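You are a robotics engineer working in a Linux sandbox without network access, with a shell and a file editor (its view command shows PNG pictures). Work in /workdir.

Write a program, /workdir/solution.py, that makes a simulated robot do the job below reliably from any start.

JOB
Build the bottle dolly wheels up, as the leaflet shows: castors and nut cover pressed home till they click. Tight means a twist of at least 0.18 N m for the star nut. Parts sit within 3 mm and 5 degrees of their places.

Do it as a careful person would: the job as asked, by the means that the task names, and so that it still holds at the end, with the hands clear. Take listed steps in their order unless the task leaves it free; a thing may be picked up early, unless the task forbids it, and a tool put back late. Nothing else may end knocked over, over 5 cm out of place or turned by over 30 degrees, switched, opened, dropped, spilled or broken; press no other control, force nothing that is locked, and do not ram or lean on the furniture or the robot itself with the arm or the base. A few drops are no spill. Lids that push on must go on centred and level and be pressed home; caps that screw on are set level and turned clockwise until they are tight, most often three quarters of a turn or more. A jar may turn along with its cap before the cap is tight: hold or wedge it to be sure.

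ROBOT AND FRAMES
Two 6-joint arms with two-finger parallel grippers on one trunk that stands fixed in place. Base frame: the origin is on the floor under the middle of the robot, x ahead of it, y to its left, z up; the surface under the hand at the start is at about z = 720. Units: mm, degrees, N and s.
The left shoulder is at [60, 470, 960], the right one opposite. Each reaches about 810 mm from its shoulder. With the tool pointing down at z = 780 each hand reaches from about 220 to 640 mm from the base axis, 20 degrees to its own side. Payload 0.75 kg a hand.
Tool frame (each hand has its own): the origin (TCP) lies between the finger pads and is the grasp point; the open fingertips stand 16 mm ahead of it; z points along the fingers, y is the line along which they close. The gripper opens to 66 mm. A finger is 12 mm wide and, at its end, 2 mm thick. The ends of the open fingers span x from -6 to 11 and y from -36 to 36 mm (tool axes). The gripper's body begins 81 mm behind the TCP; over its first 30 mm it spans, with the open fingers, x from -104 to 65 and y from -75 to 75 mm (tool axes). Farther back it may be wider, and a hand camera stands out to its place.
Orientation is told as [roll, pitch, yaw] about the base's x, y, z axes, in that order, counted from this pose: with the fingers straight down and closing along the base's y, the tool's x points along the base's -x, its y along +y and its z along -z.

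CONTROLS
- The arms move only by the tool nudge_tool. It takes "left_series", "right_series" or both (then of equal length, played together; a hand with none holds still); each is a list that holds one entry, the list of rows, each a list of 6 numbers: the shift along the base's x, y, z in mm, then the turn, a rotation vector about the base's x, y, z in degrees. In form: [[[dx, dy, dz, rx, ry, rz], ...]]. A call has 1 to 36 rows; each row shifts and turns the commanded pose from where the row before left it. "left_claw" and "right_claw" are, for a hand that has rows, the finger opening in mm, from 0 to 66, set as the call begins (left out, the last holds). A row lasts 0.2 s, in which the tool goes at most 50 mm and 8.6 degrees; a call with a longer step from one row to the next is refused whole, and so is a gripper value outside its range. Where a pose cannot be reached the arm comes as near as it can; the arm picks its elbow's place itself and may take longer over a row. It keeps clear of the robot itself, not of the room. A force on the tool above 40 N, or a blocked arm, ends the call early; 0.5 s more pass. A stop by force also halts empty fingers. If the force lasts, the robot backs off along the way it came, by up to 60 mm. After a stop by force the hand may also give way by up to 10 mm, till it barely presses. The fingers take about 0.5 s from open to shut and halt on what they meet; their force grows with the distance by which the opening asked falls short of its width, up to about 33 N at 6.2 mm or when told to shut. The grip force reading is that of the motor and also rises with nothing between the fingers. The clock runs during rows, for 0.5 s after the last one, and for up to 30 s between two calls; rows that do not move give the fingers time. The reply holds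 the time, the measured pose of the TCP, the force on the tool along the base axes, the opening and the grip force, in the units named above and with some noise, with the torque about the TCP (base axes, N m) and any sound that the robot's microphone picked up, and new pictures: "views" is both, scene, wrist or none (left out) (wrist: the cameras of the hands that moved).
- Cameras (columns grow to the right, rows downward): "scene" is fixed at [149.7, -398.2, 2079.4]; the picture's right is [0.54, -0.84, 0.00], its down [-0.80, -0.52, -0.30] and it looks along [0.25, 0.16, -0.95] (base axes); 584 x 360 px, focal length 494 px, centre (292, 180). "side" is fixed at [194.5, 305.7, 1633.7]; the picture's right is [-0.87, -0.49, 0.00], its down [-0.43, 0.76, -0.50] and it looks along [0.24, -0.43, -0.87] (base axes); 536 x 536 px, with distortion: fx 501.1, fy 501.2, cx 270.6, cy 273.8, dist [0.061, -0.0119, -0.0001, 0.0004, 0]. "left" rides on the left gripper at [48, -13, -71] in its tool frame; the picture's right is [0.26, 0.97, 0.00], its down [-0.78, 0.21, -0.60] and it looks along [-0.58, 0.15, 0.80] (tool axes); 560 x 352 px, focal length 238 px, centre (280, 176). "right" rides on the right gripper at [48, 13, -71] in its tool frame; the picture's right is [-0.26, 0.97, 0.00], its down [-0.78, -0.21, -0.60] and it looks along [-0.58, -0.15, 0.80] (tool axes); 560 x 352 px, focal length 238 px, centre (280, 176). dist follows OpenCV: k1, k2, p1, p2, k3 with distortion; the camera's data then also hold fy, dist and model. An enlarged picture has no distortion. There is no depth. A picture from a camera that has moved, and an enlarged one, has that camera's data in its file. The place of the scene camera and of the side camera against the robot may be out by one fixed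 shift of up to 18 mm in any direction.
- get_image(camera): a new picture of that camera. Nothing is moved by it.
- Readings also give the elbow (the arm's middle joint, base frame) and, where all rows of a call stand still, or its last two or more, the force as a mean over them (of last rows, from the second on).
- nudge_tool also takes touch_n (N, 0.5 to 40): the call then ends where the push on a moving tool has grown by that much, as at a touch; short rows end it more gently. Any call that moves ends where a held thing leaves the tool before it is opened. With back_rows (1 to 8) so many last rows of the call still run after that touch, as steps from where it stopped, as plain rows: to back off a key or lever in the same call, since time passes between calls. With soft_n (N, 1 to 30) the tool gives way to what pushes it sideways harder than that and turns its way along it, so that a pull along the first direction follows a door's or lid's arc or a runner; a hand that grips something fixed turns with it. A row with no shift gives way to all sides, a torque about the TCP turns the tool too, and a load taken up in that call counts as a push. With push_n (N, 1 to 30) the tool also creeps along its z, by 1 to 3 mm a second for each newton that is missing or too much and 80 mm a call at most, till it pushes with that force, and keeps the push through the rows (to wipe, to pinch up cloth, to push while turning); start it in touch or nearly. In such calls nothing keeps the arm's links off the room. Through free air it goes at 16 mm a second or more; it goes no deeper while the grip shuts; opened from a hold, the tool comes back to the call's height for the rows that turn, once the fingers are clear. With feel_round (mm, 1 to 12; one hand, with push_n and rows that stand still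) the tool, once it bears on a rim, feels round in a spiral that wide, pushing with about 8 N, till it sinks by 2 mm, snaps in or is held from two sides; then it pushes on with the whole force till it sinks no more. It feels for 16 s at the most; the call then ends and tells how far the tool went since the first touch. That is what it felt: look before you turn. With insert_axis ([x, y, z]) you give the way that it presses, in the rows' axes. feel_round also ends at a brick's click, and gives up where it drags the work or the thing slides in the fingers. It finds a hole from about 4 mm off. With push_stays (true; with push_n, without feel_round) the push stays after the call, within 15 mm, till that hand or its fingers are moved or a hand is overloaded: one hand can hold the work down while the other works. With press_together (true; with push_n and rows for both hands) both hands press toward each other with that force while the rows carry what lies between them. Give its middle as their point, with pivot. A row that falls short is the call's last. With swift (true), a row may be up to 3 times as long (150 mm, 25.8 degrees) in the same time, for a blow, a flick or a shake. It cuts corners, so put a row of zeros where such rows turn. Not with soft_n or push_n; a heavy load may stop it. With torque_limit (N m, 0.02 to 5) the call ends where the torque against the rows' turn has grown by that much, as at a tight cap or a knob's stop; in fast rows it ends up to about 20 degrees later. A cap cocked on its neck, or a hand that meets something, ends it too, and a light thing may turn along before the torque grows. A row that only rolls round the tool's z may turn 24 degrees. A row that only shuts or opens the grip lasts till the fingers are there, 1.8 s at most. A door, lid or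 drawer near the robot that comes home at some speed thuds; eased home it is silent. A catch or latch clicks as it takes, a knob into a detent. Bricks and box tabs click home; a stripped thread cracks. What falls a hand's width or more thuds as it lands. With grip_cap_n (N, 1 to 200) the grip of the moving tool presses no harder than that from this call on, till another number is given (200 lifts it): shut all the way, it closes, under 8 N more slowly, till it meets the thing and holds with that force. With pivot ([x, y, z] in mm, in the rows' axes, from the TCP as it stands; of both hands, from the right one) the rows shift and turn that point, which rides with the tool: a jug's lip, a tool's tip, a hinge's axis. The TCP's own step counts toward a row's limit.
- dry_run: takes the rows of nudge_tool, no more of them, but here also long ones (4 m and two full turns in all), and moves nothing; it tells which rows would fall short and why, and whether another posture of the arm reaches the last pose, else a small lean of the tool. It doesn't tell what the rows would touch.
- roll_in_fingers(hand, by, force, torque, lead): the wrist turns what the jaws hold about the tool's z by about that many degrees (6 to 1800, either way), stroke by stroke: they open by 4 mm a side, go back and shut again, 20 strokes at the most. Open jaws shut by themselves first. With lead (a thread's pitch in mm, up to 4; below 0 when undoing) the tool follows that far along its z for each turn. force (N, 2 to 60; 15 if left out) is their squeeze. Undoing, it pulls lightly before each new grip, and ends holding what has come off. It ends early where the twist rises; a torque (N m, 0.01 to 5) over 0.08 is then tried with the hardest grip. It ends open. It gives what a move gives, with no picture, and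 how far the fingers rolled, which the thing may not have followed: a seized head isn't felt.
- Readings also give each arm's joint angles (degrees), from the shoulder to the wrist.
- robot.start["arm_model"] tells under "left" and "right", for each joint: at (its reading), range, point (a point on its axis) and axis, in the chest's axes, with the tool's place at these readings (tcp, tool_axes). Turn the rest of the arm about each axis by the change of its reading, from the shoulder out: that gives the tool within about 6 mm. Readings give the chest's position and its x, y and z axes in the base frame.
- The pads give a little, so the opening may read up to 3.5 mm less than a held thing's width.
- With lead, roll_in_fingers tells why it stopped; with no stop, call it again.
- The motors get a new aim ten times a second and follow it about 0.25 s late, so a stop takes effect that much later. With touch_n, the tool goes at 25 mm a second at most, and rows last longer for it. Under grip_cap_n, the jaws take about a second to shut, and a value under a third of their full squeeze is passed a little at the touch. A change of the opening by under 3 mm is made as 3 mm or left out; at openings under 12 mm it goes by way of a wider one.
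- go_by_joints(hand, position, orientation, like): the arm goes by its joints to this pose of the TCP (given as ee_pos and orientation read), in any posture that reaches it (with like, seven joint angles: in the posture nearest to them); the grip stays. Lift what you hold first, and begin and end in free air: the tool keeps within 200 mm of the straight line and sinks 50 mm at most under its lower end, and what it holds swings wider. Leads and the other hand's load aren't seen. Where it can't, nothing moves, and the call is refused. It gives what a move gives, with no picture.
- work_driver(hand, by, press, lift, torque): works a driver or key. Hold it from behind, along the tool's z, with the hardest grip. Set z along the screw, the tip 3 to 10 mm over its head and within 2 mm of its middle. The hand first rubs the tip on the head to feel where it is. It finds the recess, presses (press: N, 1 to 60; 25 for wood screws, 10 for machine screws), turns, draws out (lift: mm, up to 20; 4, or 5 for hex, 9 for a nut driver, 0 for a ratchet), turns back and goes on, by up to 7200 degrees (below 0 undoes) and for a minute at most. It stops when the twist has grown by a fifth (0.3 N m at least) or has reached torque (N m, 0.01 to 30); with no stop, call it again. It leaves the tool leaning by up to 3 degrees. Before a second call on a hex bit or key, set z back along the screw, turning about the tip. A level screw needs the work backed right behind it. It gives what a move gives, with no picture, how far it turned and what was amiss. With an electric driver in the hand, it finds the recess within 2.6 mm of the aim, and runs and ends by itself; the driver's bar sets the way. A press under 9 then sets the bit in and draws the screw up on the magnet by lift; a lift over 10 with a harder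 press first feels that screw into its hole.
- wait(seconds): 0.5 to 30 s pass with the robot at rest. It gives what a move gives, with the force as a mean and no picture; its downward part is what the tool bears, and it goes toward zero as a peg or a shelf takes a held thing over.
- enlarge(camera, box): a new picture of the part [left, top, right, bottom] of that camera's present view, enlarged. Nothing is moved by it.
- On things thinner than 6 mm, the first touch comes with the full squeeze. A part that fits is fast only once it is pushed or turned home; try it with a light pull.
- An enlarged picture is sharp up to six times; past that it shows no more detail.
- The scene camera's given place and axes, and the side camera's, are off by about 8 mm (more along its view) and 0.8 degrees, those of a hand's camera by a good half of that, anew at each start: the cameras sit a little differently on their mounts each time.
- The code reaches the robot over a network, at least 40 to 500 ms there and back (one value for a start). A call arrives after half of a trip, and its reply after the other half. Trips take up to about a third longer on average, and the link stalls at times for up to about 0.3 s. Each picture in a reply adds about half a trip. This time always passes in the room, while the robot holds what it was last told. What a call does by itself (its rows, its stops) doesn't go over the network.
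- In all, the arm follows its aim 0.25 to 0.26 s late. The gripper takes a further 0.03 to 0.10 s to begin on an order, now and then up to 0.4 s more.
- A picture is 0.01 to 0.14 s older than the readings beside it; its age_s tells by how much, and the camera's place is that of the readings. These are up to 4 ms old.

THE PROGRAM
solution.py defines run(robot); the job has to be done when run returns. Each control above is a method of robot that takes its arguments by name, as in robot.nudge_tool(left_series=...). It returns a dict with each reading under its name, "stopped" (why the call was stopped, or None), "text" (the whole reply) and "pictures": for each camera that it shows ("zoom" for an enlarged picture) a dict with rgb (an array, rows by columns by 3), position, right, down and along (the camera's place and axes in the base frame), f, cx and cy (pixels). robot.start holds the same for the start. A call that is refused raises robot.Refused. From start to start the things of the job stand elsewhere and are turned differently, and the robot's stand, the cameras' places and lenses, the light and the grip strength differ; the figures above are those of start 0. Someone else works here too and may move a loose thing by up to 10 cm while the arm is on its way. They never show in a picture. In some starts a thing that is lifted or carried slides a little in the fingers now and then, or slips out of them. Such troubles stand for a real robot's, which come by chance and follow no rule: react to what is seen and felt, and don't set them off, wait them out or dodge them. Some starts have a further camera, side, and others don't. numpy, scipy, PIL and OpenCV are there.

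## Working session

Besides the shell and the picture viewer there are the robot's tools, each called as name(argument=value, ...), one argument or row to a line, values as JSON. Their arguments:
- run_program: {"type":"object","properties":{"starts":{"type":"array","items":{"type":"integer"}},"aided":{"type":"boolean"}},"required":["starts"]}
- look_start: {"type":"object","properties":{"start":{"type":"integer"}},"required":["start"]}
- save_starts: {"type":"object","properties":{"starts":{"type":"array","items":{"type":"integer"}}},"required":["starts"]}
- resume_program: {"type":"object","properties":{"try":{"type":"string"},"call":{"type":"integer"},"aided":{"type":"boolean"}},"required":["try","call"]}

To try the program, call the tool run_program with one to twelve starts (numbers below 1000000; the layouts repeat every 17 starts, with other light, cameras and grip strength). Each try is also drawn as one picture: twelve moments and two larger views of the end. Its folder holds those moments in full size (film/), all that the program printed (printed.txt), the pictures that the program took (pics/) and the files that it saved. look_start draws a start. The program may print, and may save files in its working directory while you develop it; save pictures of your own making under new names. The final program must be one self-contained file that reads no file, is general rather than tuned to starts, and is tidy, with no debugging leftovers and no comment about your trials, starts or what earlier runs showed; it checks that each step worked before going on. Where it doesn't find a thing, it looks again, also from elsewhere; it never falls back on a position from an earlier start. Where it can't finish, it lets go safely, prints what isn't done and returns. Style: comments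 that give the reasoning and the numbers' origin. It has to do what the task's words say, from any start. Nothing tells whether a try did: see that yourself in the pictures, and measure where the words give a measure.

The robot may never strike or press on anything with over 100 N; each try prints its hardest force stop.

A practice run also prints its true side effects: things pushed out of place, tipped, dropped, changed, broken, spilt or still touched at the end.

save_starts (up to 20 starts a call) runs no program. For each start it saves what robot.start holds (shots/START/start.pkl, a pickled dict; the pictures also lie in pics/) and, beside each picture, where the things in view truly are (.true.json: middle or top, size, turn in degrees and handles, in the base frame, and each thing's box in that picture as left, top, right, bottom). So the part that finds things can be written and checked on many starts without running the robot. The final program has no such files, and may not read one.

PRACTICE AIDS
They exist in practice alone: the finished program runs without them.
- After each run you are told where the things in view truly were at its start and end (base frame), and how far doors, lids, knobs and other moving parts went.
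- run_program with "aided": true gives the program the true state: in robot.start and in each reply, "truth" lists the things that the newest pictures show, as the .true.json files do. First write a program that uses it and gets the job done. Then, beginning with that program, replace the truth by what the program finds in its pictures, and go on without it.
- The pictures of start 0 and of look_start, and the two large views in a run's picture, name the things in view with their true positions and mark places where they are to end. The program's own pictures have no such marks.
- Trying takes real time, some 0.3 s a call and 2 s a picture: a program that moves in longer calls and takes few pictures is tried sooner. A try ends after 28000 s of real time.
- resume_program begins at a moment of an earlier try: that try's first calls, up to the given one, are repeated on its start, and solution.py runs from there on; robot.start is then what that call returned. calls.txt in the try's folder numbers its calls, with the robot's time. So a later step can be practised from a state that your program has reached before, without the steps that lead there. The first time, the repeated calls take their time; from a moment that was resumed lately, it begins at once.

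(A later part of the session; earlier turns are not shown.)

```bash
cd /workdir; wc -l src/*.py; cat src/a_geom.py src/b_shape.py src/c_parts.py
```

```text
   122 src/a_geom.py
   141 src/b_shape.py
   138 src/c_parts.py
   266 src/d_vision.py
   268 src/e_hand.py
   113 src/f_bench.py
   216 src/g_look.py
   117 src/h_calibrate.py
   254 src/i_handle.py
   218 src/j_dolly.py
   357 src/k_job.py
  2210 total
import copy
import functools
import itertools
import re

import cv2
import numpy as np
from scipy.optimize import least_squares
from scipy.spatial import ConvexHull, cKDTree
from scipy.spatial.transform import Rotation

# ---------------------------------------------------------------------------------------------
# Geometry. Poses are 4 x 4 matrices, lengths mm, angles degrees.
# ---------------------------------------------------------------------------------------------

UP = np.array([0.0, 0.0, 1.0])
DOWN_AXES = np.diag([-1.0, 1.0, -1.0])  # the tool's axes at orientation [0, 0, 0]


def unit(v):
    v = np.asarray(v, float)
    return v / np.maximum(np.linalg.norm(v, axis=-1, keepdims=True), 1e-12)


def rot(vector):
    return Rotation.from_rotvec(np.asarray(vector, float), degrees=True).as_matrix()


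def rotvec(matrix):
    return Rotation.from_matrix(matrix).as_rotvec(degrees=True)


def about(axis, angle):
    """Rotation about the x, y or z axis (0, 1, 2); the angle may be an array."""
    angle = np.radians(np.asarray(angle, float))
    i, j = (axis + 1) % 3, (axis + 2) % 3
    m = np.zeros(angle.shape + (3, 3))
    m[..., axis, axis] = 1
    m[..., i, i] = m[..., j, j] = np.cos(angle)
    m[..., j, i] = np.sin(angle)
    m[..., i, j] = -np.sin(angle)
    return m


def rx(angle):
    return about(0, angle)


def ry(angle):
    return about(1, angle)


def rz(angle):
    return about(2, angle)


def pose(position=(0, 0, 0), axes=None):
    position = np.asarray(position, float)
    axes = np.eye(3) if axes is None else np.asarray(axes)
    t = np.zeros(np.broadcast_shapes(position.shape[:-1], axes.shape[:-2]) + (4, 4))
    t[..., :3, :3], t[..., :3, 3], t[..., 3, 3] = axes, position, 1
    return t


def inv(t):
    back = np.swapaxes(t[..., :3, :3], -1, -2)
    return pose(-(back @ t[..., :3, 3:])[..., 0], back)


def place(t, points):
    return np.asarray(points, float) @ t[:3, :3].T + t[:3, 3]


def shifted(t, shift):
    return pose(shift) @ t


def turned(t, vector, centre):
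    """The pose t, turned by a rotation vector about a point."""
    return pose(centre, rot(vector)) @ pose(-np.asarray(centre, float)) @ t


def heading(v):
    return np.degrees(np.arctan2(v[..., 1], v[..., 0]))


def wrap(angle, period=360.0):
    return (angle + period / 2) % period - period / 2


def angle_between(a, b):
    return np.degrees(np.arccos(np.clip(np.sum(unit(a) * unit(b), -1), -1, 1)))


def swing(a, b):
    """The smallest rotation vector that takes direction a to direction b."""
    return unit(np.cross(a, b)) * angle_between(a, b)


def nearest_turn(where, like, repeats):
    """A pose turned about its own z, by whole steps of so many to a turn (0: by any amount), to
    come nearest to another."""
    turn = heading((where[:3, :3].T @ like[:3, :3])[:, 0])
    return where @ pose(axes=rz(turn - wrap(turn, 360 / repeats) if repeats else turn))


def circle(radius, centre=(0, 0), start=0.0, end=360.0, step=10.0):
    a = np.radians(np.linspace(start, end, int(np.ceil(abs(end - start) / step)) + 1))
    return np.stack([np.cos(a), np.sin(a)], 1) * radius + centre


def prism(outline, low, high):
    return np.vstack([np.c_[outline, np.full(len(outline), float(z))] for z in (low, high)])


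def lathe(profile, centre=(0, 0), step=10.0):
    """Corners of a body of revolution about z from its (radius, height) pairs."""
    return np.vstack([prism(circle(r, centre, step=step)[:-1], z, z) for r, z in profile])


def box(x, y, z):
    return np.array(list(itertools.product(x, y, z)), float)


# ---------------------------------------------------------------------------------------------
# Shapes: unions of convex solids, with samples along the edges that a picture can show.
# ---------------------------------------------------------------------------------------------

PAINTS = ('yellow', 'blue', 'brown', 'wood', 'dark', 'tyre', 'grey')


class Shape:
    """A part's model. Each solid is (corners, colour); each hole is the (centre, radius, normal)
    of a round rim in one of its faces, or up to 2 mm under it."""

    def __init__(self, solids, holes=(), spacing=1.5, crispness=1.0):
        self.crispness = crispness  # how much better than most shapes' its edges show
        self.corners, self.planes, self.colours, self._sketches = [], [], [], {}
        edges, skin = [], []
        for corners, colour in solids:
            hull = ConvexHull(np.unique(np.round(corners, 6), axis=0))
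            self.corners.append(hull.points[hull.vertices])
            self.planes.append(np.unique(np.round(hull.equations, 5), axis=0))
            self.colours.append(colour)
            edges += self._hull_edges(hull)
            skin.append(self._hull_skin(hull, 2 * spacing))
        for centre, radius, normal in holes:
            normal = np.array(normal, float)
            axes = rot(swing(UP, normal)) if normal[2] > -0.99 else rx(180)
            rim = np.c_[circle(radius), np.zeros(37)] @ axes.T + centre
            edges += [(a, b, normal, normal, True) for a, b in zip(rim, rim[1:])]
        self._sample_edges(edges, spacing)
        self.skin, self.skin_normals = (np.vstack(c) for c in zip(*skin))
        self.skin_colours = np.repeat(self.colours, [len(s[0]) for s in skin])
        outer = self.depth(self.skin + 0.2 * self.skin_normals) < 0
        self.skin, self.skin_normals = self.skin[outer], self.skin_normals[outer]
        self.skin_colours = self.skin_colours[outer]
        every = np.vstack(self.corners)
        self.hull = every[ConvexHull(every).vertices]
        self.centre = (every.min(0) + every.max(0)) / 2
        self.radius = np.linalg.norm(every - self.centre, axis=1).max()

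    @staticmethod
    def _hull_edges(hull):
        """Edges as (end, end, normal, normal, sharp). A soft edge shows only as an outline."""
        found = []
        for face, others in enumerate(hull.neighbors):
            for opposite, other in enumerate(others):
                n1, n2 = hull.equations[face, :3], hull.equations[other, :3]
                if other > face and n1 @ n2 < 0.9999:
                    a, b = hull.points[np.delete(hull.simplices[face], opposite)]
                    found.append((a, b, n1, n2, n1 @ n2 < 0.8))
        return found

    @staticmethod
    def _hull_skin(hull, spacing):
        """Points spread evenly over the surface, with their normals."""
        a, b, c = np.moveaxis(hull.points[hull.simplices], 1, 0)
        area = np.cumsum(np.linalg.norm(np.cross(b - a, c - a), axis=1) / 2)
        k = np.arange(int(area[-1] / spacing ** 2) + 1) + 0.5
        face = np.searchsorted(area, k / len(k) * area[-1])
        u, v = np.sqrt(k * 0.7548776662 % 1)[:, None], (k * 0.5698402910 % 1)[:, None]
        return a[face] * (1 - u) + (b[face] * (1 - v) + c[face] * v) * u, hull.equations[face, :3]

    def _sample_edges(self, edges, spacing):
        a, b, n1, n2, sharp = (np.array(c) for c in zip(*edges))
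        length = np.linalg.norm(b - a, axis=1)
        count = np.maximum(1, np.round(length / spacing).astype(int))
        e = np.repeat(np.arange(len(a)), count)
        part = np.concatenate([(np.arange(n) + 0.5) / n for n in count])[:, None]
        points = a[e] + (b - a)[e] * part
        # Drop what is buried, and seams where two solids are flush: there, material fills half
        # of a small ring round the edge.
        across = np.cross(unit(b - a), n1)[e]
        ring = circle(0.3, start=15, end=345, step=30)
        rim = (n1 == n2).all(1)[e]
        surface = points + n1[e] * (rim * np.clip(self.depth(points), 0, 2))[:, None]
        filled = sum(self.depth(surface + u * n1[e] + v * across) > 0 for u, v in ring)
        keep = (filled < len(ring)) & ~(sharp[e] & (filled == len(ring) // 2) & ~rim)
        e = e[keep]
        self.points, self.surface, self.tangents = points[keep], surface[keep], unit(b - a)[e]
        self.normals, self.sharp = np.stack([n1[e], n2[e]]), sharp[e]
        self.lengths = (length / count)[e]

    def depth(self, points, least=-4.0):
        """How far each point lies inside the shape; below 0, down to least, about how far outside."""
        depth = np.full(len(points), least)
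        for corners, planes in zip(self.corners, self.planes):
            near = np.maximum(corners.min(0) - points, points - corners.max(0)).max(1) < -least
            depth[near] = np.maximum(depth[near], -(points[near] @ planes[:, :3].T + planes[:, 3]).max(1))
        return depth

    def distance(self, points, limit):
        """About how far outside the nearest of the points is, if that is less than limit."""
        points = points[np.linalg.norm(points - self.centre, axis=1) < self.radius + max(limit, 0)]
        for corners, planes in zip(self.corners, self.planes) if len(points) else ():
            near = points[np.maximum(corners.min(0) - points, points - corners.max(0)).max(1) < limit]
            limit = (near @ planes[:, :3].T + planes[:, 3]).max(1).min(initial=limit)
        return limit

    def hides(self, eye, points, swell=-0.15):
        """Whether the shape, grown by swell, lies between the eye and each point."""
        hidden = np.zeros(len(points), bool)
        rays = eye - points
        for corners, planes in zip(self.corners, self.planes):
            middle = corners.mean(0)
            size = np.linalg.norm(corners - middle, axis=1).max() + max(swell, 0)
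            off = np.linalg.norm(np.cross(middle - points, unit(rays)), axis=1)
            near = np.flatnonzero(~hidden & (off < size))
            height = points[near] @ planes[:, :3].T + planes[:, 3] - swell
            slope = rays[near] @ planes[:, :3].T
            cut = -height / np.where(np.abs(slope) < 1e-9, 1e-9, slope)
            enters = np.where(slope < -1e-9, cut, 0).max(1, initial=0)
            leaves = np.where(slope >= -1e-9, cut, 1).min(1, initial=1)
            hidden[near] = enters < leaves
        return hidden

    def visible_edges(self, eye):
        front = np.sum(self.normals * unit(eye - self.points), 2) > 0.02
        seen = np.flatnonzero(np.where(self.sharp, front.any(0), front[0] != front[1]))
        return seen[~self.hides(eye, self.surface[seen])]

    def visible_skin(self, eye):
        seen = np.flatnonzero(np.sum(self.skin_normals * unit(eye - self.skin), 1) > 0.25)
        return seen[~self.hides(eye, self.skin[seen])]

    def sketch(self, eye):
        """A few edge and skin samples that show from about this direction, with the skin samples'
        paints and weights. They are kept, since a search asks for the same directions again."""
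        key = tuple(np.round(unit(eye - self.centre) * 6).astype(int))
        if key not in self._sketches:
            eye = self.centre + unit(key) * np.linalg.norm(eye - self.centre)
            edges, skin = self.visible_edges(eye), self.visible_skin(eye)
            groups = [skin[self.skin_colours[skin] == paint] for paint in PAINTS]
            groups = [thinned(g, min(24, int(2 * len(g) ** 0.5))) for g in groups]
            paints = np.repeat(np.arange(len(PAINTS)), [len(g) for g in groups])
            self._sketches[key] = (thinned(edges, 90), np.concatenate(groups), paints,
                                   np.full(len(paints), 1 / max(len(paints), 1)))
        return self._sketches[key]


def thinned(items, count):
    return items[np.linspace(0, len(items) - 1, min(count, len(items))).astype(int)]


# ---------------------------------------------------------------------------------------------
# The parts, with dimensions measured from close pictures. Each has its origin at the bottom, on
# its axis, and z up as it sits in the finished dolly.
# ---------------------------------------------------------------------------------------------

TABLE = 720.0  # as the task gives it; the calibration measures heights from here
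TRAY_FLOOR = 4.0
ARM_RADIUS, SOCKET_X, DOLLY_RADIUS = 88.4, 49.0, 152.4
DECK = 27.0  # the height of the hub's boss and of the mounted arms
STEM, AXLE = 18.0, np.array([10.0, 0.0, 52.0])  # of a castor


def hub_solids():
    rim, half_slot = 62.0, 15.7
    solids = [lathe([(rim, 0), (rim, 5.2)], step=6), lathe([(16.9, 5.2), (16.9, 26.8)]),
              lathe([(6.5, 26.8), (6.5, 49.4), (5.6, 51)], step=15)]
    corner = np.degrees(np.arcsin(half_slot / rim))
    wedge = np.vstack([circle(rim, start=corner, end=72 - corner, step=6),
                       circle(half_slot / np.sin(np.radians(36)), start=36, end=36)])
    for k in range(5):
        solids += [prism(wedge, 5.2, 26.6) @ rz(72 * k).T,
                   lathe([(3.95, 5.2), (3.95, 23.3), (3.3, 24.6)], (42.2, 0), step=20) @ rz(72 * k).T]
    return [(s, 'grey') for s in solids], []


def arm_solids():
    outline = np.vstack([circle(15.3, (SOCKET_X, 0), -90, 90), [(-64.4, 15.3), (-64.4, -15.3)]])
    return ([(prism(outline, 5.2, DECK), 'blue'), (lathe([(15.3, 0), (15.3, 5.2)], (SOCKET_X, 0)), 'blue')],
            [((-46.2, 0, DECK), 4.5, UP), ((SOCKET_X, 0, DECK - 1.4), 5.6, UP)])


def plate_solids():
    return ([(lathe([(52, 0), (52, 4)], step=6), 'grey'), (lathe([(18.7, 4), (18.7, 15)]), 'grey')],
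            [((0, 0, 15), 7.2, UP)])


def nut_solids():
    point = np.array([(0, 0), (14.9, 8.6), (22.3, 2), (22.3, -2), (14.9, -8.6)])
    solids = [lathe([(23, 0), (23, 2)]), lathe([(6.5, 14.5), (6.5, 21)], step=15)]
    solids += [prism(point, 2, 14.5) @ rz(60 * k).T for k in range(6)]
    return [(s, 'dark') for s in solids], []


def cover_solids():
    return [(lathe([(14, 0), (14, 8.8), (13.8, 9.5), (13.2, 10)]), 'yellow')], []


def castor_solids():
    """The wheel trails towards +x and its axle lies along y."""
    axle = AXLE[::2]
    ear = np.vstack([circle(10.5, (7.8, 49.3), 0, 180, 15), [(-12, 25), (13.6, 25)]])
    tread = [(16.9 + 3.1 * np.cos(a), side * (6 + 3.1 * np.sin(a)))
             for a in np.radians([0, 22, 45, 68, 90]) for side in (1, -1)]
    sideways = [(prism(ear, 11.1, 13.8), 'dark'), (prism(ear, -11.1, -13.8), 'dark'),
                (lathe(tread, axle), 'tyre'), (lathe([(13.5, -9.5), (13.5, 9.5)], axle), 'yellow'),
                (lathe([(3, -14.8), (3, 14.8)], axle, 30), 'steel')]
    solids = [(corners @ rx(90).T, paint) for corners, paint in sideways]
    return solids + [(lathe([(4.3, 0), (5.5, 1.5), (5.5, STEM)], step=20), 'steel'),
                     (lathe([(13, STEM), (13, 23.6)], step=15), 'steel'),
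                     (box((-12, 13.6), (-11.1, 11.1), (25, 27.7)), 'dark')], []


def tray_solids():
    solids = [box((-155.5, 155.5), (-103.5, 103.5), (0, TRAY_FLOOR))]
    for side in (1, -1):
        solids += [box((side * 155.5, side * 153.5), (-103.5, 103.5), (TRAY_FLOOR, 11)),
                   box((-153.5, 153.5), (side * 103.5, side * 101.5), (TRAY_FLOOR, 11))]
    return [(s, 'brown') for s in solids], []


def rack_solids():
    """The tray that also holds the block with the castors' holes."""
    holes = [(34.7, -62), (34.7, 0), (34.7, 62), (106.5, -31), (106.5, 31)]
    return (tray_solids()[0] + [(box((9.4, 134.4), (-97.3, 97.3), (TRAY_FLOOR, 24)), 'wood')],
            [((x, y, 24), 6, UP) for x, y in holes])


class Kind:
    """A kind of thing: its model, how often it repeats in a turn about z (0: it is round), and
    its usual and its rare stances, each as groups of (turns, height of what it stands on)."""

    def __init__(self, name, model, spacing, repeats, usual, rare=(), crispness=1.0):
        self.name, self.model, self.repeats = name, model, repeats
        self.shape = Shape(*model, spacing, crispness)
        self.usual, self.rare = ([pose([0, 0, TABLE + floor - (self.shape.hull @ r[2]).min()], r)
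                                  for turns, floor in groups for r in turns] for groups in (usual, rare))

    def nearest_twin(self, where, like):
        """Of the poses that look the same as this one, the one nearest to another."""
        return nearest_turn(where, like, self.repeats)


def yawed(step, leans=(np.eye(3),), span=360):
    return [rz(a) @ lean for a in np.arange(0, span, step) for lean in leans]


LEVEL = [np.eye(3)]
LYING = yawed(15, [ry(tilt) @ rz(roll) for tilt in (70, 90, 110) for roll in range(0, 360, 30)])
HUB = Kind('hub', hub_solids(), 1.5, 5, [(yawed(8, span=72), 0)])
# A loose arm slopes by nearly 3 degrees, since its round end stands on the socket's boss.
ARM = Kind('arm', arm_solids(), 1.5, 1, [(yawed(6, [ry(-2.6)]), 3)],
           [(yawed(6, [rx(90), rx(-90), rx(180)]), 2), (yawed(6), 20), (yawed(6, [ry(12), ry(-14)]), 0)], 1.15)
PLATE = Kind('clamp plate', plate_solids(), 1.5, 0, [(LEVEL, 4)], [(LEVEL, 26), (yawed(30, [rx(12)]), 2)])
NUT = Kind('star nut', nut_solids(), 1.0, 6, [(yawed(12, span=60), 4)],
           [(yawed(12, span=60), 28), (yawed(30, [rx(158), rx(90)]), 2)])
COVER = Kind('nut cover', cover_solids(), 1.0, 0, [(LEVEL, 4)], [(LEVEL, 28), (yawed(20, [rx(90)], 180), 2)])
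CASTOR = Kind('castor', castor_solids(), 1.0, 1, [(yawed(15), 6), (LYING, 2)], [(LYING, 24)], 1.12)
TRAY = Kind('arm tray', tray_solids(), 4.0, 2, [(yawed(4, span=180), 0)])
RACK = Kind('castor tray', rack_solids(), 4.0, 1, [(yawed(4), 0)], crispness=0.9)


def assembly(members):
    """The kind of thing that (kind, pose) pairs make together."""
    solids = [(place(at, corners), paint) for kind, at in members for corners, paint in kind.model[0]]
    holes = [(place(at, centre), radius, at[:3, :3] @ normal)
             for kind, at in members for centre, radius, normal in kind.model[1]]
    return Kind('dolly', (solids, holes), 2.0, 1, [(yawed(3), 0)])


# The gripper in its tool frame, from the task's figures and from pictures of it. A finger is a
# wedge whose inner face, at y = 0, leans outward behind the pad.
FINGER_CORNERS = np.vstack([box((-6, 6), (0, 2), (16,)), box((-11, 12), (0, 9), (-2,)),
                            box((-22, 25), (3, 24), (-40,)), box((-28, 33), (4, 27), (-52, -66)),
                            box((-24, 28), (4, 27), (-80,))])
FINGERS = [Shape([(FINGER_CORNERS * [1, side, 1], 'dark')], spacing=2.5) for side in (1, -1)]
PALM = Shape([(box((-37, 37), (-79, 79), (-108, -78)), 'dark'),    # the fingers' rail
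              (box((-40, 40), (-32, 32), (-235, -108)), 'dark'),   # the wrist
              (box((-113, -40), (-29, 29), (-153, -106)), 'dark'),  # the bracket behind
              (box((37, 69), (-26, 26), (-97, -70)), 'dark')],     # the camera
             spacing=6.0)
FOREARM = Shape([(box((-40, 40), (-40, 40), (-330, 30)), 'dark')], spacing=10.0)
# The deck that the arms stand on reaches out over the table's edge.
ROBOT_DECK = Shape([(box((-260, 188), (-610, 610), (780, 836)), 'dark')], spacing=60.0)
# The leaflet is an A3 card that leans back by 27 degrees; a somewhat steeper wall stands for it.
WALL_LEAN = 20.0
WALL = Shape([(box((0, 200), (-330, 330), (-100, 330)) @ ry(WALL_LEAN).T, 'white')], spacing=60.0)
```

```bash
cd /workdir; cat src/d_vision.py src/e_hand.py
```

```text
# ---------------------------------------------------------------------------------------------
# Vision: parts are found by matching their models' edges and colours to a picture.
# ---------------------------------------------------------------------------------------------

def ramp(value, low, high):
    return np.clip((value - low) / (high - low), 0, 1)


def camera_pose(data):
    u, _, v = np.linalg.svd(np.array([data['right'], data['down'], data['along']]).T)
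    return pose(data['position'], u @ v)


def sample(image, pixels):
    pixels = pixels.astype(np.float32)
    return cv2.remap(image, pixels[..., 0], pixels[..., 1], cv2.INTER_LINEAR,
                     borderMode=cv2.BORDER_REPLICATE)


class View:
    """A camera's lens and pose, and the (shape, pose) pairs that may be in the way of what is
    looked for."""

    def __init__(self, data, camera, blockers=()):
        self.pose, self.blockers = camera, list(blockers)
        self.f, self.centre = data['f'], np.array([data['cx'], data['cy']]) - 0.5
        self.size = np.array(data['rgb'].shape[1::-1])

    def project(self, points):
        v = (points - self.pose[:3, 3]) @ self.pose[:3, :3]
        return v[..., :2] / np.maximum(v[..., 2:], 1e-3) * self.f + self.centre

    def shows(self, points):
        """Which of the points are in the frame and not hidden."""
        pixels = self.project(points)
        free = ((pixels > 3) & (pixels < self.size - 4)).all(1)
        for shape, where in self.blockers:
            back = inv(where)
            free[free] = ~shape.hides(place(back, self.pose[:3, 3]), place(back, points[free]), 0.8)
        return free

    def scale(self, point):
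        """Pixels per mm at a point."""
        return self.f / max((point - self.pose[:3, 3]) @ self.pose[:3, 2], 1)


class Picture(View):
    """A view with its undistorted image. The data's white is the colour in which this camera
    sees the grey hub, once that is known."""

    def __init__(self, data, camera, blockers=()):
        super().__init__(data, camera, blockers)
        self.rgb, self.white = data['rgb'], data.get('white')
        # On a log scale an edge is as strong in shade as in sunlight.
        self.log = cv2.GaussianBlur(np.log(self.rgb.astype(np.float32) + 25), (0, 0), 0.8)

    def smooth(self):
        return cv2.GaussianBlur(self.rgb.astype(np.float32) + 8, (0, 0), 0.8)

    def colours(self):
        """For each paint, how well each pixel suits it. Against the hub's grey, the warmth is about
        -0.35 for blue, 0.07 for the wood, 0.24 for the trays and 0.55 for yellow."""
        white, cast = (135, 0.15) if self.white is None else (self.white, 0)
        r, g, b = np.moveaxis(self.smooth / np.float32(white), 2, 0)
        warmth, gold, light = (r - b) / (r + b), (g - b) / (g + b), (r + g + b) / 3
        neutral = ramp(np.abs(warmth - 0.01) - cast, 0.15, 0.07)
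        glare = 0.12 * ramp(self.smooth[..., 0], 225, 255)
        return {'yellow': ramp(gold + glare, 0.18, 0.28) * ramp(r, 0.45, 0.7),
                'blue': ramp(warmth, -0.06, -0.16),
                'brown': ramp(warmth, 0.12, 0.18) * ramp(gold, 0.27, 0.21),
                'wood': ramp(warmth, 0.0, 0.04) * ramp(warmth, 0.18, 0.12) * ramp(light, 0.3, 0.5),
                'dark': ramp(light, 0.9, 0.62) * ramp(np.abs(warmth), 0.22, 0.13),
                'tyre': neutral * ramp(light, 0.3, 0.5) * ramp(light, 1.5, 1.2),
                'grey': neutral * ramp(light, 0.4, 0.65)}

    def skin_pixels(self, shape, where):
        """The skin samples that show, and where."""
        index = shape.visible_skin(place(inv(where), self.pose[:3, 3]))
        index = index[self.shows(place(where, shape.skin[index]))]
        return index, self.project(place(where, shape.skin[index]))

    def tint(self, shape, where):
        return np.median(sample(self.smooth, self.skin_pixels(shape, where)[1][None])[0], 0)

    def behind(self, blockers):
        """The same picture, knowing of more things in the way."""
        picture = copy.copy(self)
        picture.colours, picture.blockers = self.colours, self.blockers + list(blockers)
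        return picture


def offset(a, b, centre):
    """Shift and turn, about the body's point centre, that take pose b to pose a."""
    return np.r_[place(a, centre) - place(b, centre), rotvec(a[:3, :3] @ b[:3, :3].T)]


def moved(t, step, centre):
    return shifted(turned(t, step[3:], place(t, centre)), step[:3])


class Sighting:
    """A fitted pose. edges and colour are the shares of the visible edges and surface that the
    picture bears out, and weakest is that share among the edges of the worst direction. seen is the
    share of the edges that were in view, and information is the inverse covariance of the pose
    that the picture alone gives."""

    def __init__(self, where, edges=0.0, weakest=0.0, colour=0.0, seen=0.0, information=None):
        self.pose, self.edges, self.weakest, self.colour, self.seen = where, edges, weakest, colour, seen
        self.information = information

    @property
    def score(self):
        return (2 * self.edges + self.colour) / 3


def edge_evidence(picture, shape, where, reach):
    """Searches across each visible model edge for steps in brightness. Returns the places of
    the steps (pixels), their strengths (0 to 1), how a change of pose moves each edge, each
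    sample's length and direction in the picture, and the share of the edges in view."""
    index = shape.visible_edges(place(inv(where), picture.pose[:3, 3]))
    free = picture.shows(place(where, shape.points[index]))
    seen = shape.lengths[index][free].sum() / max(shape.lengths[index].sum(), 1e-9)
    index = index[free]
    if len(index) < 12:
        return None
    points = place(where, shape.points[index])
    pixels = picture.project(points)
    along = (picture.project(points + 0.1 * shape.tangents[index] @ where[:3, :3].T) - pixels) * 10
    lengths, along = np.linalg.norm(along, axis=1) * shape.lengths[index], unit(along)
    across = along[:, ::-1] * [1, -1]
    steps = np.arange(-reach - 2, reach + 3)
    line = pixels[:, None] + steps[:, None] * across[:, None]
    profile = sum(sample(picture.log, line + k * along[:, None]) for k in (-1.5, 0, 1.5)) / 3
    slope = np.linalg.norm(profile[:, 2:] - profile[:, :-2], axis=2) / 2
    a, b, c = slope[:, :-2], slope[:, 1:-1], slope[:, 2:]
    peak = (b > a) & (b >= c)
    places = steps[2:-2] + peak * 0.5 * (a - c) / np.minimum(a - 2 * b + c, -1e-9)
    strengths = peak * b ** 2 / (b ** 2 + 0.03 ** 2)  # 0.03 a pixel is well over the grain
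    v = place(inv(picture.pose), points)
    pull = np.c_[across, -np.sum(across * v[:, :2], 1) / v[:, 2]] * picture.f / v[:, 2:]
    pull = pull @ picture.pose[:3, :3].T
    jacobian = np.c_[pull, np.radians(np.cross(points - place(where, shape.centre), pull))]
    return places, strengths, jacobian, lengths, heading(along), seen


def colour_match(picture, shape, where):
    index, pixels = picture.skin_pixels(shape, where)
    shares, weights = [0.0], [1e-3]
    for paint, suits in picture.colours.items():
        own = pixels[shape.skin_colours[index] == paint]
        if len(own):
            shares.append(sample(suits, own[None]).mean())
            weights.append(len(own) ** 0.5)  # small patches tell as much as they can
    return np.average(shares, weights=weights)


def fit(picture, shape, where, spread, prior=None, capture=4.0):
    """Fits a pose to the picture's edges, from at most about capture mm off. The edges pull
    first from afar and then from ever nearer. spread is the doubt about the prior pose: six
    standard deviations along and about the base's axes, or a covariance."""
    prior = where if prior is None else prior
    spread = np.asarray(spread, float)
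    stiffness = np.diag(spread ** -2) if spread.ndim == 1 else np.linalg.inv(spread)
    skin = place(where, shape.skin)
    middle = skin[np.linalg.norm(picture.project(skin) - picture.size / 2, axis=1).argmin()]
    widest = np.clip(capture * picture.scale(middle) / 1.5, 1.5, 14)
    for width in np.geomspace(widest, 1.0, 2 + int(np.log(widest) / np.log(1.7))):
        evidence = edge_evidence(picture, shape, where, int(2.5 * width + 2))
        if evidence is None:
            return Sighting(where)
        places, strengths, jacobian, lengths, directions, seen = evidence
        pull_back, step = stiffness @ offset(prior, where, shape.centre), np.zeros(6)
        for _ in range(6):
            votes = strengths * np.exp(-0.5 * ((places - (jacobian @ step)[:, None]) / width) ** 2)
            total = votes.sum(1)
            # Errors along an edge go together: count one measurement for every 20 pixels.
            weights = total / (total + 0.3) * lengths / 20 / (0.7 * width) ** 2
            information = jacobian.T @ (jacobian * weights[:, None])
            targets = np.sum(votes * places, 1) / (total + 1e-9)
            step = np.linalg.solve(information + stiffness, jacobian.T @ (weights * targets) + pull_back)
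        where = moved(where, step, shape.centre)
    support = (strengths * np.exp(-0.5 * ((places - (jacobian @ step)[:, None]) / 1.2) ** 2)).max(1)
    support /= shape.crispness
    bins = lengths * (np.cos(np.radians(directions - np.arange(0, 180, 30)[:, None])) ** 4 + 0.02)
    return Sighting(where, np.average(support, weights=lengths), np.min(bins @ support / bins.sum(1)),
                    colour_match(picture, shape, where), seen, information)


def plan_features(picture, centre, height, half, grain):
    """The picture as seen on a level plane at this height, in cells of grain mm: eight layers
    for edges by their direction, then one for each paint."""
    ticks = np.arange(-half, half + 1) * grain
    grid = np.stack([*np.meshgrid(ticks + centre[0], ticks + centre[1], indexing='ij'),
                     np.full((len(ticks),) * 2, height)], -1)
    pixels = picture.project(grid)
    blur = max(0.3, 0.4 * grain * picture.scale(np.r_[centre[:2], height]))
    plan = sample(cv2.GaussianBlur(picture.log, (0, 0), blur), pixels)
    gx, gy = cv2.Sobel(plan, -1, 0, 1) / 8, cv2.Sobel(plan, -1, 1, 0) / 8
    energy = np.sum(gx * gx + gy * gy, 2) + 0.04 ** 2
    c, s = np.sum(gx * gx - gy * gy, 2) / energy, np.sum(2 * gx * gy, 2) / energy
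    edges = [np.maximum(c * np.cos(a) + s * np.sin(a), 0) ** 2 for a in np.arange(8) * np.pi / 4]
    edges = np.array([cv2.GaussianBlur(cv2.dilate(e.astype(np.float32), None), (0, 0), 0.8) for e in edges])
    paints = [sample(cv2.GaussianBlur(p, (0, 0), blur), pixels) for p in picture.colours.values()]
    # Print and clutter have edges in all directions, so only the excess in one direction counts.
    layers = np.concatenate([1.5 * (edges - 0.7 * edges.mean(0)), paints]).astype(np.float32)
    coarse = grid[::4, ::4]
    free = picture.shows(coarse.reshape(-1, 3)).reshape(coarse.shape[:2])
    hidden = ~np.kron(free, np.ones((4, 4), bool))[:len(ticks), :len(ticks)]
    layers[:8, hidden], layers[8:, hidden] = 0.15, 0.3
    return layers


def template(picture, shape, where, height, grain):
    """The layers, cells (from the shape's centre) and weights at which plan_features should be
    high when the shape has this pose."""
    eye, middle = picture.pose[:3, 3], place(where, shape.centre)
    edges, skin, paints, weights = shape.sketch(place(inv(where), eye))

    def on_plane(points):
        points = place(where, points)
        return (eye + (points - eye) * (height - eye[2]) / (points[:, 2:] - eye[2]) - middle)[:, :2]

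    spots = on_plane(shape.points[edges])
    ways = heading(on_plane(shape.points[edges] + 0.1 * shape.tangents[edges]) - spots) + 90
    layers = np.r_[np.round(ways / 22.5) % 8, 8 + paints].astype(int)
    cells = np.round(np.vstack([spots, on_plane(shape.skin[skin])]) / grain).astype(int)
    return layers, cells, np.r_[np.full(len(edges), 0.6 / len(edges)), 0.4 * weights].astype(np.float32)


def sweep(picture, shape, stances, centre, reach, count):
    """Tries each stance (a pose, of which the turn and height count) at every place within
    reach of centre, and returns the count best as (score, pose)."""
    grain = np.clip(shape.radius / 22, 1.0, 2.5)
    height = np.mean([place(s, shape.centre)[2] for s in stances])
    # One template serves for a tile so small that the view's direction changes by 10 degrees.
    distance = np.linalg.norm(picture.pose[:3, 3] - [*centre[:2], height])
    tiles = int(np.ceil(reach / (0.18 * distance)))
    span = int(np.ceil(reach / tiles / grain / 2)) * 2
    rim = int(2.2 * shape.radius / grain)
    half = span + rim
    i, j = (a.ravel() for a in np.meshgrid(*[np.arange(-span, span + 1, 2 if reach > 15 else 1)] * 2))
    found = []
    for tile in itertools.product((np.arange(tiles) * 2 + 1 - tiles) * reach / tiles, repeat=2):
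        middle = np.r_[np.asarray(centre[:2]) + tile, height]
        corners = middle + box((-span * grain, 0, span * grain), (-span * grain, 0, span * grain), (0,))
        if not picture.shows(corners).any():
            continue
        layers, side = plan_features(picture, middle, height, half, grain).ravel(), 2 * half + 1
        best, which, poses = np.full(len(i), -1.0), np.zeros(len(i), int), []
        for k, stance in enumerate(stances):
            poses.append(shifted(stance, [*(middle - place(stance, shape.centre))[:2], 0]))
            kinds, cells, weights = template(picture, shape, poses[-1], height, grain)
            cells = np.clip(cells, -rim, rim) + half
            scores = layers[(i * side + j)[:, None] + ((kinds * side + cells[:, 0]) * side + cells[:, 1])] @ weights
            top = scores.argmax()
            found.append((scores[top], shifted(poses[k], [i[top] * grain, j[top] * grain, 0])))
            which[scores > best], best = k, np.maximum(best, scores)
        for _ in range(count):
            top = best.argmax()
            found.append((best[top], shifted(poses[which[top]], [i[top] * grain, j[top] * grain, 0])))
            best[np.hypot(i - i[top], j - j[top]) * grain < 14] = -1
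    return sorted(found, key=lambda f: -f[0])


# ---------------------------------------------------------------------------------------------
# The arms. Link lengths and joint ranges are those of robot.start["arm_model"].
# ---------------------------------------------------------------------------------------------

SHOULDERS = {'left': np.array([60.0, 470.0, 960.0]), 'right': np.array([60.0, -470.0, 960.0])}
LENSES = {'left': np.array([48.1, -12.7, -71.0]), 'right': np.array([48.1, 12.7, -71.0])}  # in the tool's frame
UPPER_ARM, FOREARM_LENGTH, HAND_LENGTH = np.array([60.0, 0.0, 300.0]), 300.0, 199.7
# The ranges less a margin, which also keeps the elbow and the wrist from standing straight.
LOWEST, HIGHEST = np.array([-120, -45, 26, -150, 14, -171]), np.array([120, 67, 150, 150, 120, 171])
# How far each joint trails its aim because of friction, as measured in free air.
PLAY = np.array([0.22, 0.6, 0.45, 0.14, 0.12, 0.3])
STIFFNESS = np.array([60, 265, 227, 10, 37, 10])  # N m per radian


class Setback(Exception):
    """A step did not work; it may be worth another attempt."""


class NoGrip(Setback):
    """A hand cannot get at a thing as it lies."""


class Lost(Setback):
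    """A thing has left the fingers, or is not to be seen near its last place."""

    def __init__(self, thing):
        super().__init__(f'lost track of the {thing.kind.name}')
        self.thing = thing


def forearm(side, q):
    """The forearm's pose, with its origin at the wrist."""
    upper = rz(q[..., 0]) @ ry(q[..., 1])
    lower = upper @ ry(q[..., 2])
    return pose(SHOULDERS[side] + upper @ UPPER_ARM + lower[..., 2] * FOREARM_LENGTH, lower)


def forward(side, q):
    wrist = pose(axes=rz(q[..., 3]) @ ry(q[..., 4]) @ rz(q[..., 5]))
    return forearm(side, q) @ wrist @ pose([0, 0, HAND_LENGTH])


def inverse(side, t):
    """The joint angles, elbow up and wrist bent down, for tool poses. Where a pose is too far,
    the elbow comes out straight, which is outside its range."""
    w = t[..., :3, 3] - t[..., :3, 2] * HAND_LENGTH - SHOULDERS[side]
    upper, kink = np.linalg.norm(UPPER_ARM), np.arctan2(UPPER_ARM[0], UPPER_ARM[2])
    cosine = (np.sum(w * w, -1) - upper ** 2 - FOREARM_LENGTH ** 2) / (2 * upper * FOREARM_LENGTH)
    bend = np.arccos(np.clip(cosine, -1, 1))
    pitch = (np.arctan2(np.hypot(w[..., 0], w[..., 1]), w[..., 2])
             - np.arctan2(FOREARM_LENGTH * np.sin(bend), upper + FOREARM_LENGTH * np.cos(bend)))
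    a, b, c = heading(w), np.degrees(pitch - kink), np.degrees(bend + kink)
    m = np.swapaxes(rz(a) @ ry(b + c), -1, -2) @ t[..., :3, :3]
    return np.stack([a, b, c, heading(m[..., 2]), np.degrees(np.arccos(np.clip(m[..., 2, 2], -1, 1))),
                     heading(m[..., 2, :] * [-1, 1, 1])], -1)


def sag(q):
    """How far its own weight bends the shoulder and the elbow, as measured in free air."""
    upper, lower = np.sin(np.radians([q[1] + 11, q[1] + q[2]]))
    return np.array([0, 0.9 * upper + 0.42 * lower, 0.47 * lower, 0, 0, 0])


def bend(side, q, force):
    """How far beyond a posture the joints must aim for the tool to push with a force there."""
    levers = (forward(side, q + 0.01 * np.eye(6)) - forward(side, q))[:, :3, 3] / np.radians(0.01)
    return np.degrees(levers @ force / 1000 / STIFFNESS)


def strain(q):
    """A cost for postures near the ends of the joints' ranges; infinite beyond them."""
    room = np.minimum(q - LOWEST, HIGHEST - q) / [10, 8, 16, 30, 20, 12]
    return np.where((room > 0).all(-1), np.sum(np.clip(1 - room, 0, 1) ** 2, -1), np.inf)


class Hand:
    """One arm. q is what its joints read; the true angles are q + offsets, and base is a
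    shift that makes it agree with the other arm. aim is the posture that its motors were last
    given, from which the next rows are counted."""

    def __init__(self, robot, side):
        self.robot, self.side = robot, side
        self.offsets, self.base, self.calibrated = np.zeros(6), np.zeros(3), False
        # The thing in the fingers, its pose in the tool's frame, its width between them, and the
        # sort of grip.
        self.load, self.hold, self.girth, self.grips = None, None, 0.0, None
        self.clicked = False  # whether a click was heard since it last reached for a thing
        # The readings and the camera's data tell the tool's place up to 1.2 mm apart, by a fixed bias.
        self.lens, self.bias = dict(robot.start['pictures'][side]), np.zeros(3)
        self.take(robot.start)
        self.bias = camera_pose(self.lens)[:3, 3] - place(self.tool, LENSES[side])
        self.take(robot.start)
        self.mount = self.given_mount = inv(self.tool) @ camera_pose(self.lens)
        self.aim, self.opening = self.q - sag(self.q), self.width

    def take(self, reply):
        """Takes over the readings of a reply."""
        axes = Rotation.from_euler('xyz', reply[self.side + '_orientation'], degrees=True).as_matrix()
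        self.read(pose(reply[self.side + '_ee_pos'] + self.bias, axes @ DOWN_AXES))
        self.width = reply[self.side + '_grip_width']
        self.force = np.array(reply[self.side + '_wrist_force'])
        self.moment = np.array(reply[self.side + '_moment'])
        self.stopped = reply.get('stopped')
        self.clicked |= bool(re.search('heard:.*(snap|click)', reply.get('text', '')))

    def read(self, tool):
        self.q = inverse(self.side, tool)
        if self.load:
            self.load.pose = self.tool @ self.hold

    @property
    def tool(self):
        return self.tool_at(self.q)

    def tool_at(self, q):
        return shifted(forward(self.side, q + self.offsets), self.base)

    def joints(self, tool):
        return inverse(self.side, shifted(tool, -self.base)) - self.offsets

    def strain(self, tool):
        q = self.joints(tool)
        return np.where(q[..., 2] + self.offsets[2] > 22, strain(q), np.inf)

    def play(self, aims, rest=0, opening=None, **options):
        """Sends the motors through these aims, then holds still for some rows. Returns whether
        all rows ran."""
        poses = forward(self.side, np.array([self.aim, *aims]))
        rows = [np.round(offset(b, a, np.zeros(3)), 4).tolist() for a, b in zip(poses, poses[1:])]
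        rows += [[0.0] * 6] * rest
        if opening is not None:
            self.opening = options[self.side + '_claw'] = float(np.clip(opening, 0, 66))
        for first in range(0, len(rows), 36):
            self.take(self.robot.nudge_tool(**{self.side + '_series': [rows[first:first + 36]]}, **options))
            if self.stopped:  # the robot then aims at where the hand is
                self.aim = self.q
                return False
        self.aim = np.array([self.aim, *aims])[-1]
        return True

    def in_rows(self, aims, pace):
        """These aims with as many more between them as keep the rows within pace mm, and within
        the 8.6 degrees that a row may turn."""
        rows = [self.aim]
        for aim in aims:
            last = rows[-1]
            for count in itertools.count(1):
                part = np.linspace(last, aim, count + 1)
                poses = forward(self.side, part)
                turns = Rotation.from_matrix(poses[1:, :3, :3] @ np.swapaxes(poses[:-1, :3, :3], 1, 2))
                if (np.linalg.norm(np.diff(poses[:, :3, 3], axis=0), axis=1).max() <= pace
                        and np.degrees(turns.magnitude().max()) <= min(8.4, 2 + pace / 3)):
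                    break
            rows += list(part[1:])
        return rows[1:]

    def follow(self, path, pace=45.0, rest=0, opening=None):
        """Goes through these postures in free air, aiming off by each joint's sag and play."""
        aims, last, lead = [], self.q, np.clip((self.aim + sag(self.q) - self.q) / PLAY, -1, 1)
        for q in path:
            lead = np.clip(lead + (q - last) / 0.15, -1, 1)
            aims.append(q - sag(q) + lead * PLAY)
            last = q
        self.check(self.play(self.in_rows(aims, pace), rest, opening))
        # In free air the true aim is within the play of the reading; this keeps the count honest.
        self.aim = np.clip(self.aim, *(self.q - sag(self.q) + side * 1.3 * PLAY for side in (-1, 1)))

    def check(self, completed):
        if self.load and self.width < self.girth - 6:
            thing, self.load = self.load, None
            raise Lost(thing)
        if not completed:
            raise Setback(f'the {self.side} hand was stopped: {self.stopped}')

    def straight(self, tool, step=25.0):
        """The postures along a straight line from here to a pose."""
        change = offset(tool, self.tool, np.zeros(3))
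        count = int(max(np.linalg.norm(change[:3]) / step, np.linalg.norm(change[3:]) / 7)) + 1
        return [self.joints(moved(self.tool, change * k / count, np.zeros(3))) for k in range(1, count + 1)]

    def shift(self, *steps, pace=8.0, rest=1, **options):
        """Shifts the aim without turning it. Against something, each mm gives about a newton."""
        poses, at = [], forward(self.side, self.aim)
        for step in steps:
            count = int(np.linalg.norm(step) / pace) + 1
            poses += [shifted(at, np.multiply(step, k / count)) for k in range(1, count + 1)]
            at = poses[-1]
        return self.play(inverse(self.side, np.array(poses)), rest, **options)

    def relax(self):
        """Aims at where the hand is, so that it neither pushes nor jumps when it lets go."""
        self.play(self.in_rows([self.q - sag(self.q)], 8.0), 1)

    def press(self, tools, push, pace=6.0, **options):
        """Goes through poses at which something holds the tool up, pushing down with a force.
        Aiming the tool deeper would also tilt it, as the shoulder gives more than the wrist; so
        each joint aims ahead by its own share."""
        aims = [q - sag(q) + bend(self.side, q, -push * UP) for q in self.joints(np.array(tools))]
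        return self.play(self.in_rows(aims, pace), 2, **options)

    def axes_of_approach(self, tool, way):
        """Sideways, outward from the shoulder, and way itself, bent a little if that spares
        the elbow from dragging."""
        outward = unit(forearm(self.side, self.joints(tool))[:3, 3] - SHOULDERS[self.side])
        if abs(way @ outward) < 0.1:
            way = unit(way - outward * (way @ outward))
        return np.array([unit(np.cross(outward, way)), unit(outward - way * (way @ outward)), way])

    def run_up(self, aim, axes):
        """Backs off and comes up to an aim. The swerve leaves the waist and the elbow free of
        tension, and the straight part takes up the shoulder's play."""
        stops = [shifted(aim, np.dot([swerve, swerve, -back], axes))
                 for back, swerve in ((22, -5), (22, -5), (16, 1.5), (12, 1.5), (8, 0), (4, 0), (0, 0))]
        first, *others = inverse(self.side, np.array(stops))
        self.check(self.play([*self.in_rows([first], 25.0), *others]))

    def line_up(self, tool, way, distance, point=(0, 0, 0), within=0.5):
        """Gets ready to move a point of the tool into this pose, along way, from a distance.
        Returns the step that then remains.

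        Friction lets the hand stop some mm off, and swallows small corrections or even reverses
        them. But the same run-up gives the same miss; so the hand repeats its run-up, aiming off
        by the last miss."""
        axes = self.axes_of_approach(tool, way)
        start = shifted(tool, -axes[2] * distance)
        goal = self.joints(start)
        lead = np.clip((goal - self.joints(shifted(start, -8 * axes[2]))) / PLAY, -1, 1) * PLAY
        aim, gain = forward(self.side, goal - sag(goal) + lead), 1.0
        for attempt in range(8):
            self.run_up(aim, axes)
            miss = offset(start, self.tool, point)
            if attempt < 2 and np.linalg.norm(miss[3:]) > 0.9:  # turns go in steps of over half a degree
                aim = moved(aim, miss, point)
            elif np.all(np.abs(axes[:2] @ miss[:3]) < np.array([1, 1.8]) * within * (1 + attempt / 6)):
                break
            else:  # run-ups scatter by 0.4 mm, so later misses count for less
                aim, gain = shifted(aim, gain * miss[:3]), max(0.4, 0.6 * gain)
        return axes[2] * (axes[2] @ offset(tool, self.tool, point)[:3])

    def grip(self, opening, **options):
        self.play([], 1, opening, **options)

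    def fingers(self, tool=None, opening=None):
        tool, opening = self.tool if tool is None else tool, self.width if opening is None else opening
        return [(finger, tool @ pose([0, side * opening / 2, 0])) for finger, side in zip(FINGERS, (1, -1))]

    def body(self, q):
        return [(PALM, self.tool_at(q)), (FOREARM, shifted(forearm(self.side, q + self.offsets), self.base))]

    def picture(self, points):
        """A picture from this hand's camera, enlarged about these points. Its data tell the
        present pose."""
        data = enlarged(self.robot, self.side, self.lens, self.tool @ self.mount, points)
        self.read(camera_pose(data) @ inv(self.given_mount))
        return Picture(data, self.tool @ self.mount, self.fingers())


def enlarged(robot, name, lens, camera, points):
    """The part of a camera's view that holds these points. Enlarged pictures are free of
    distortion and stay sharp up to six times."""
    size, v = np.array(lens['rgb'].shape[1::-1], float), place(inv(camera), points)
    pixels = np.clip(v[:, :2] / np.maximum(v[:, 2:], 5) * lens['f'] + [lens['cx'], lens['cy']], 0, size)
    half = size / 2 * np.clip(np.max(np.ptp(pixels, axis=0) / size), 1 / 6, 1)
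    middle = np.clip((pixels.min(0) + pixels.max(0)) / 2, half, size - half)
    reply = robot.enlarge(camera=name, box=np.r_[middle - half, middle + half].round(1).tolist())
    return dict(reply['pictures']['zoom'], white=lens.get('white'))
```

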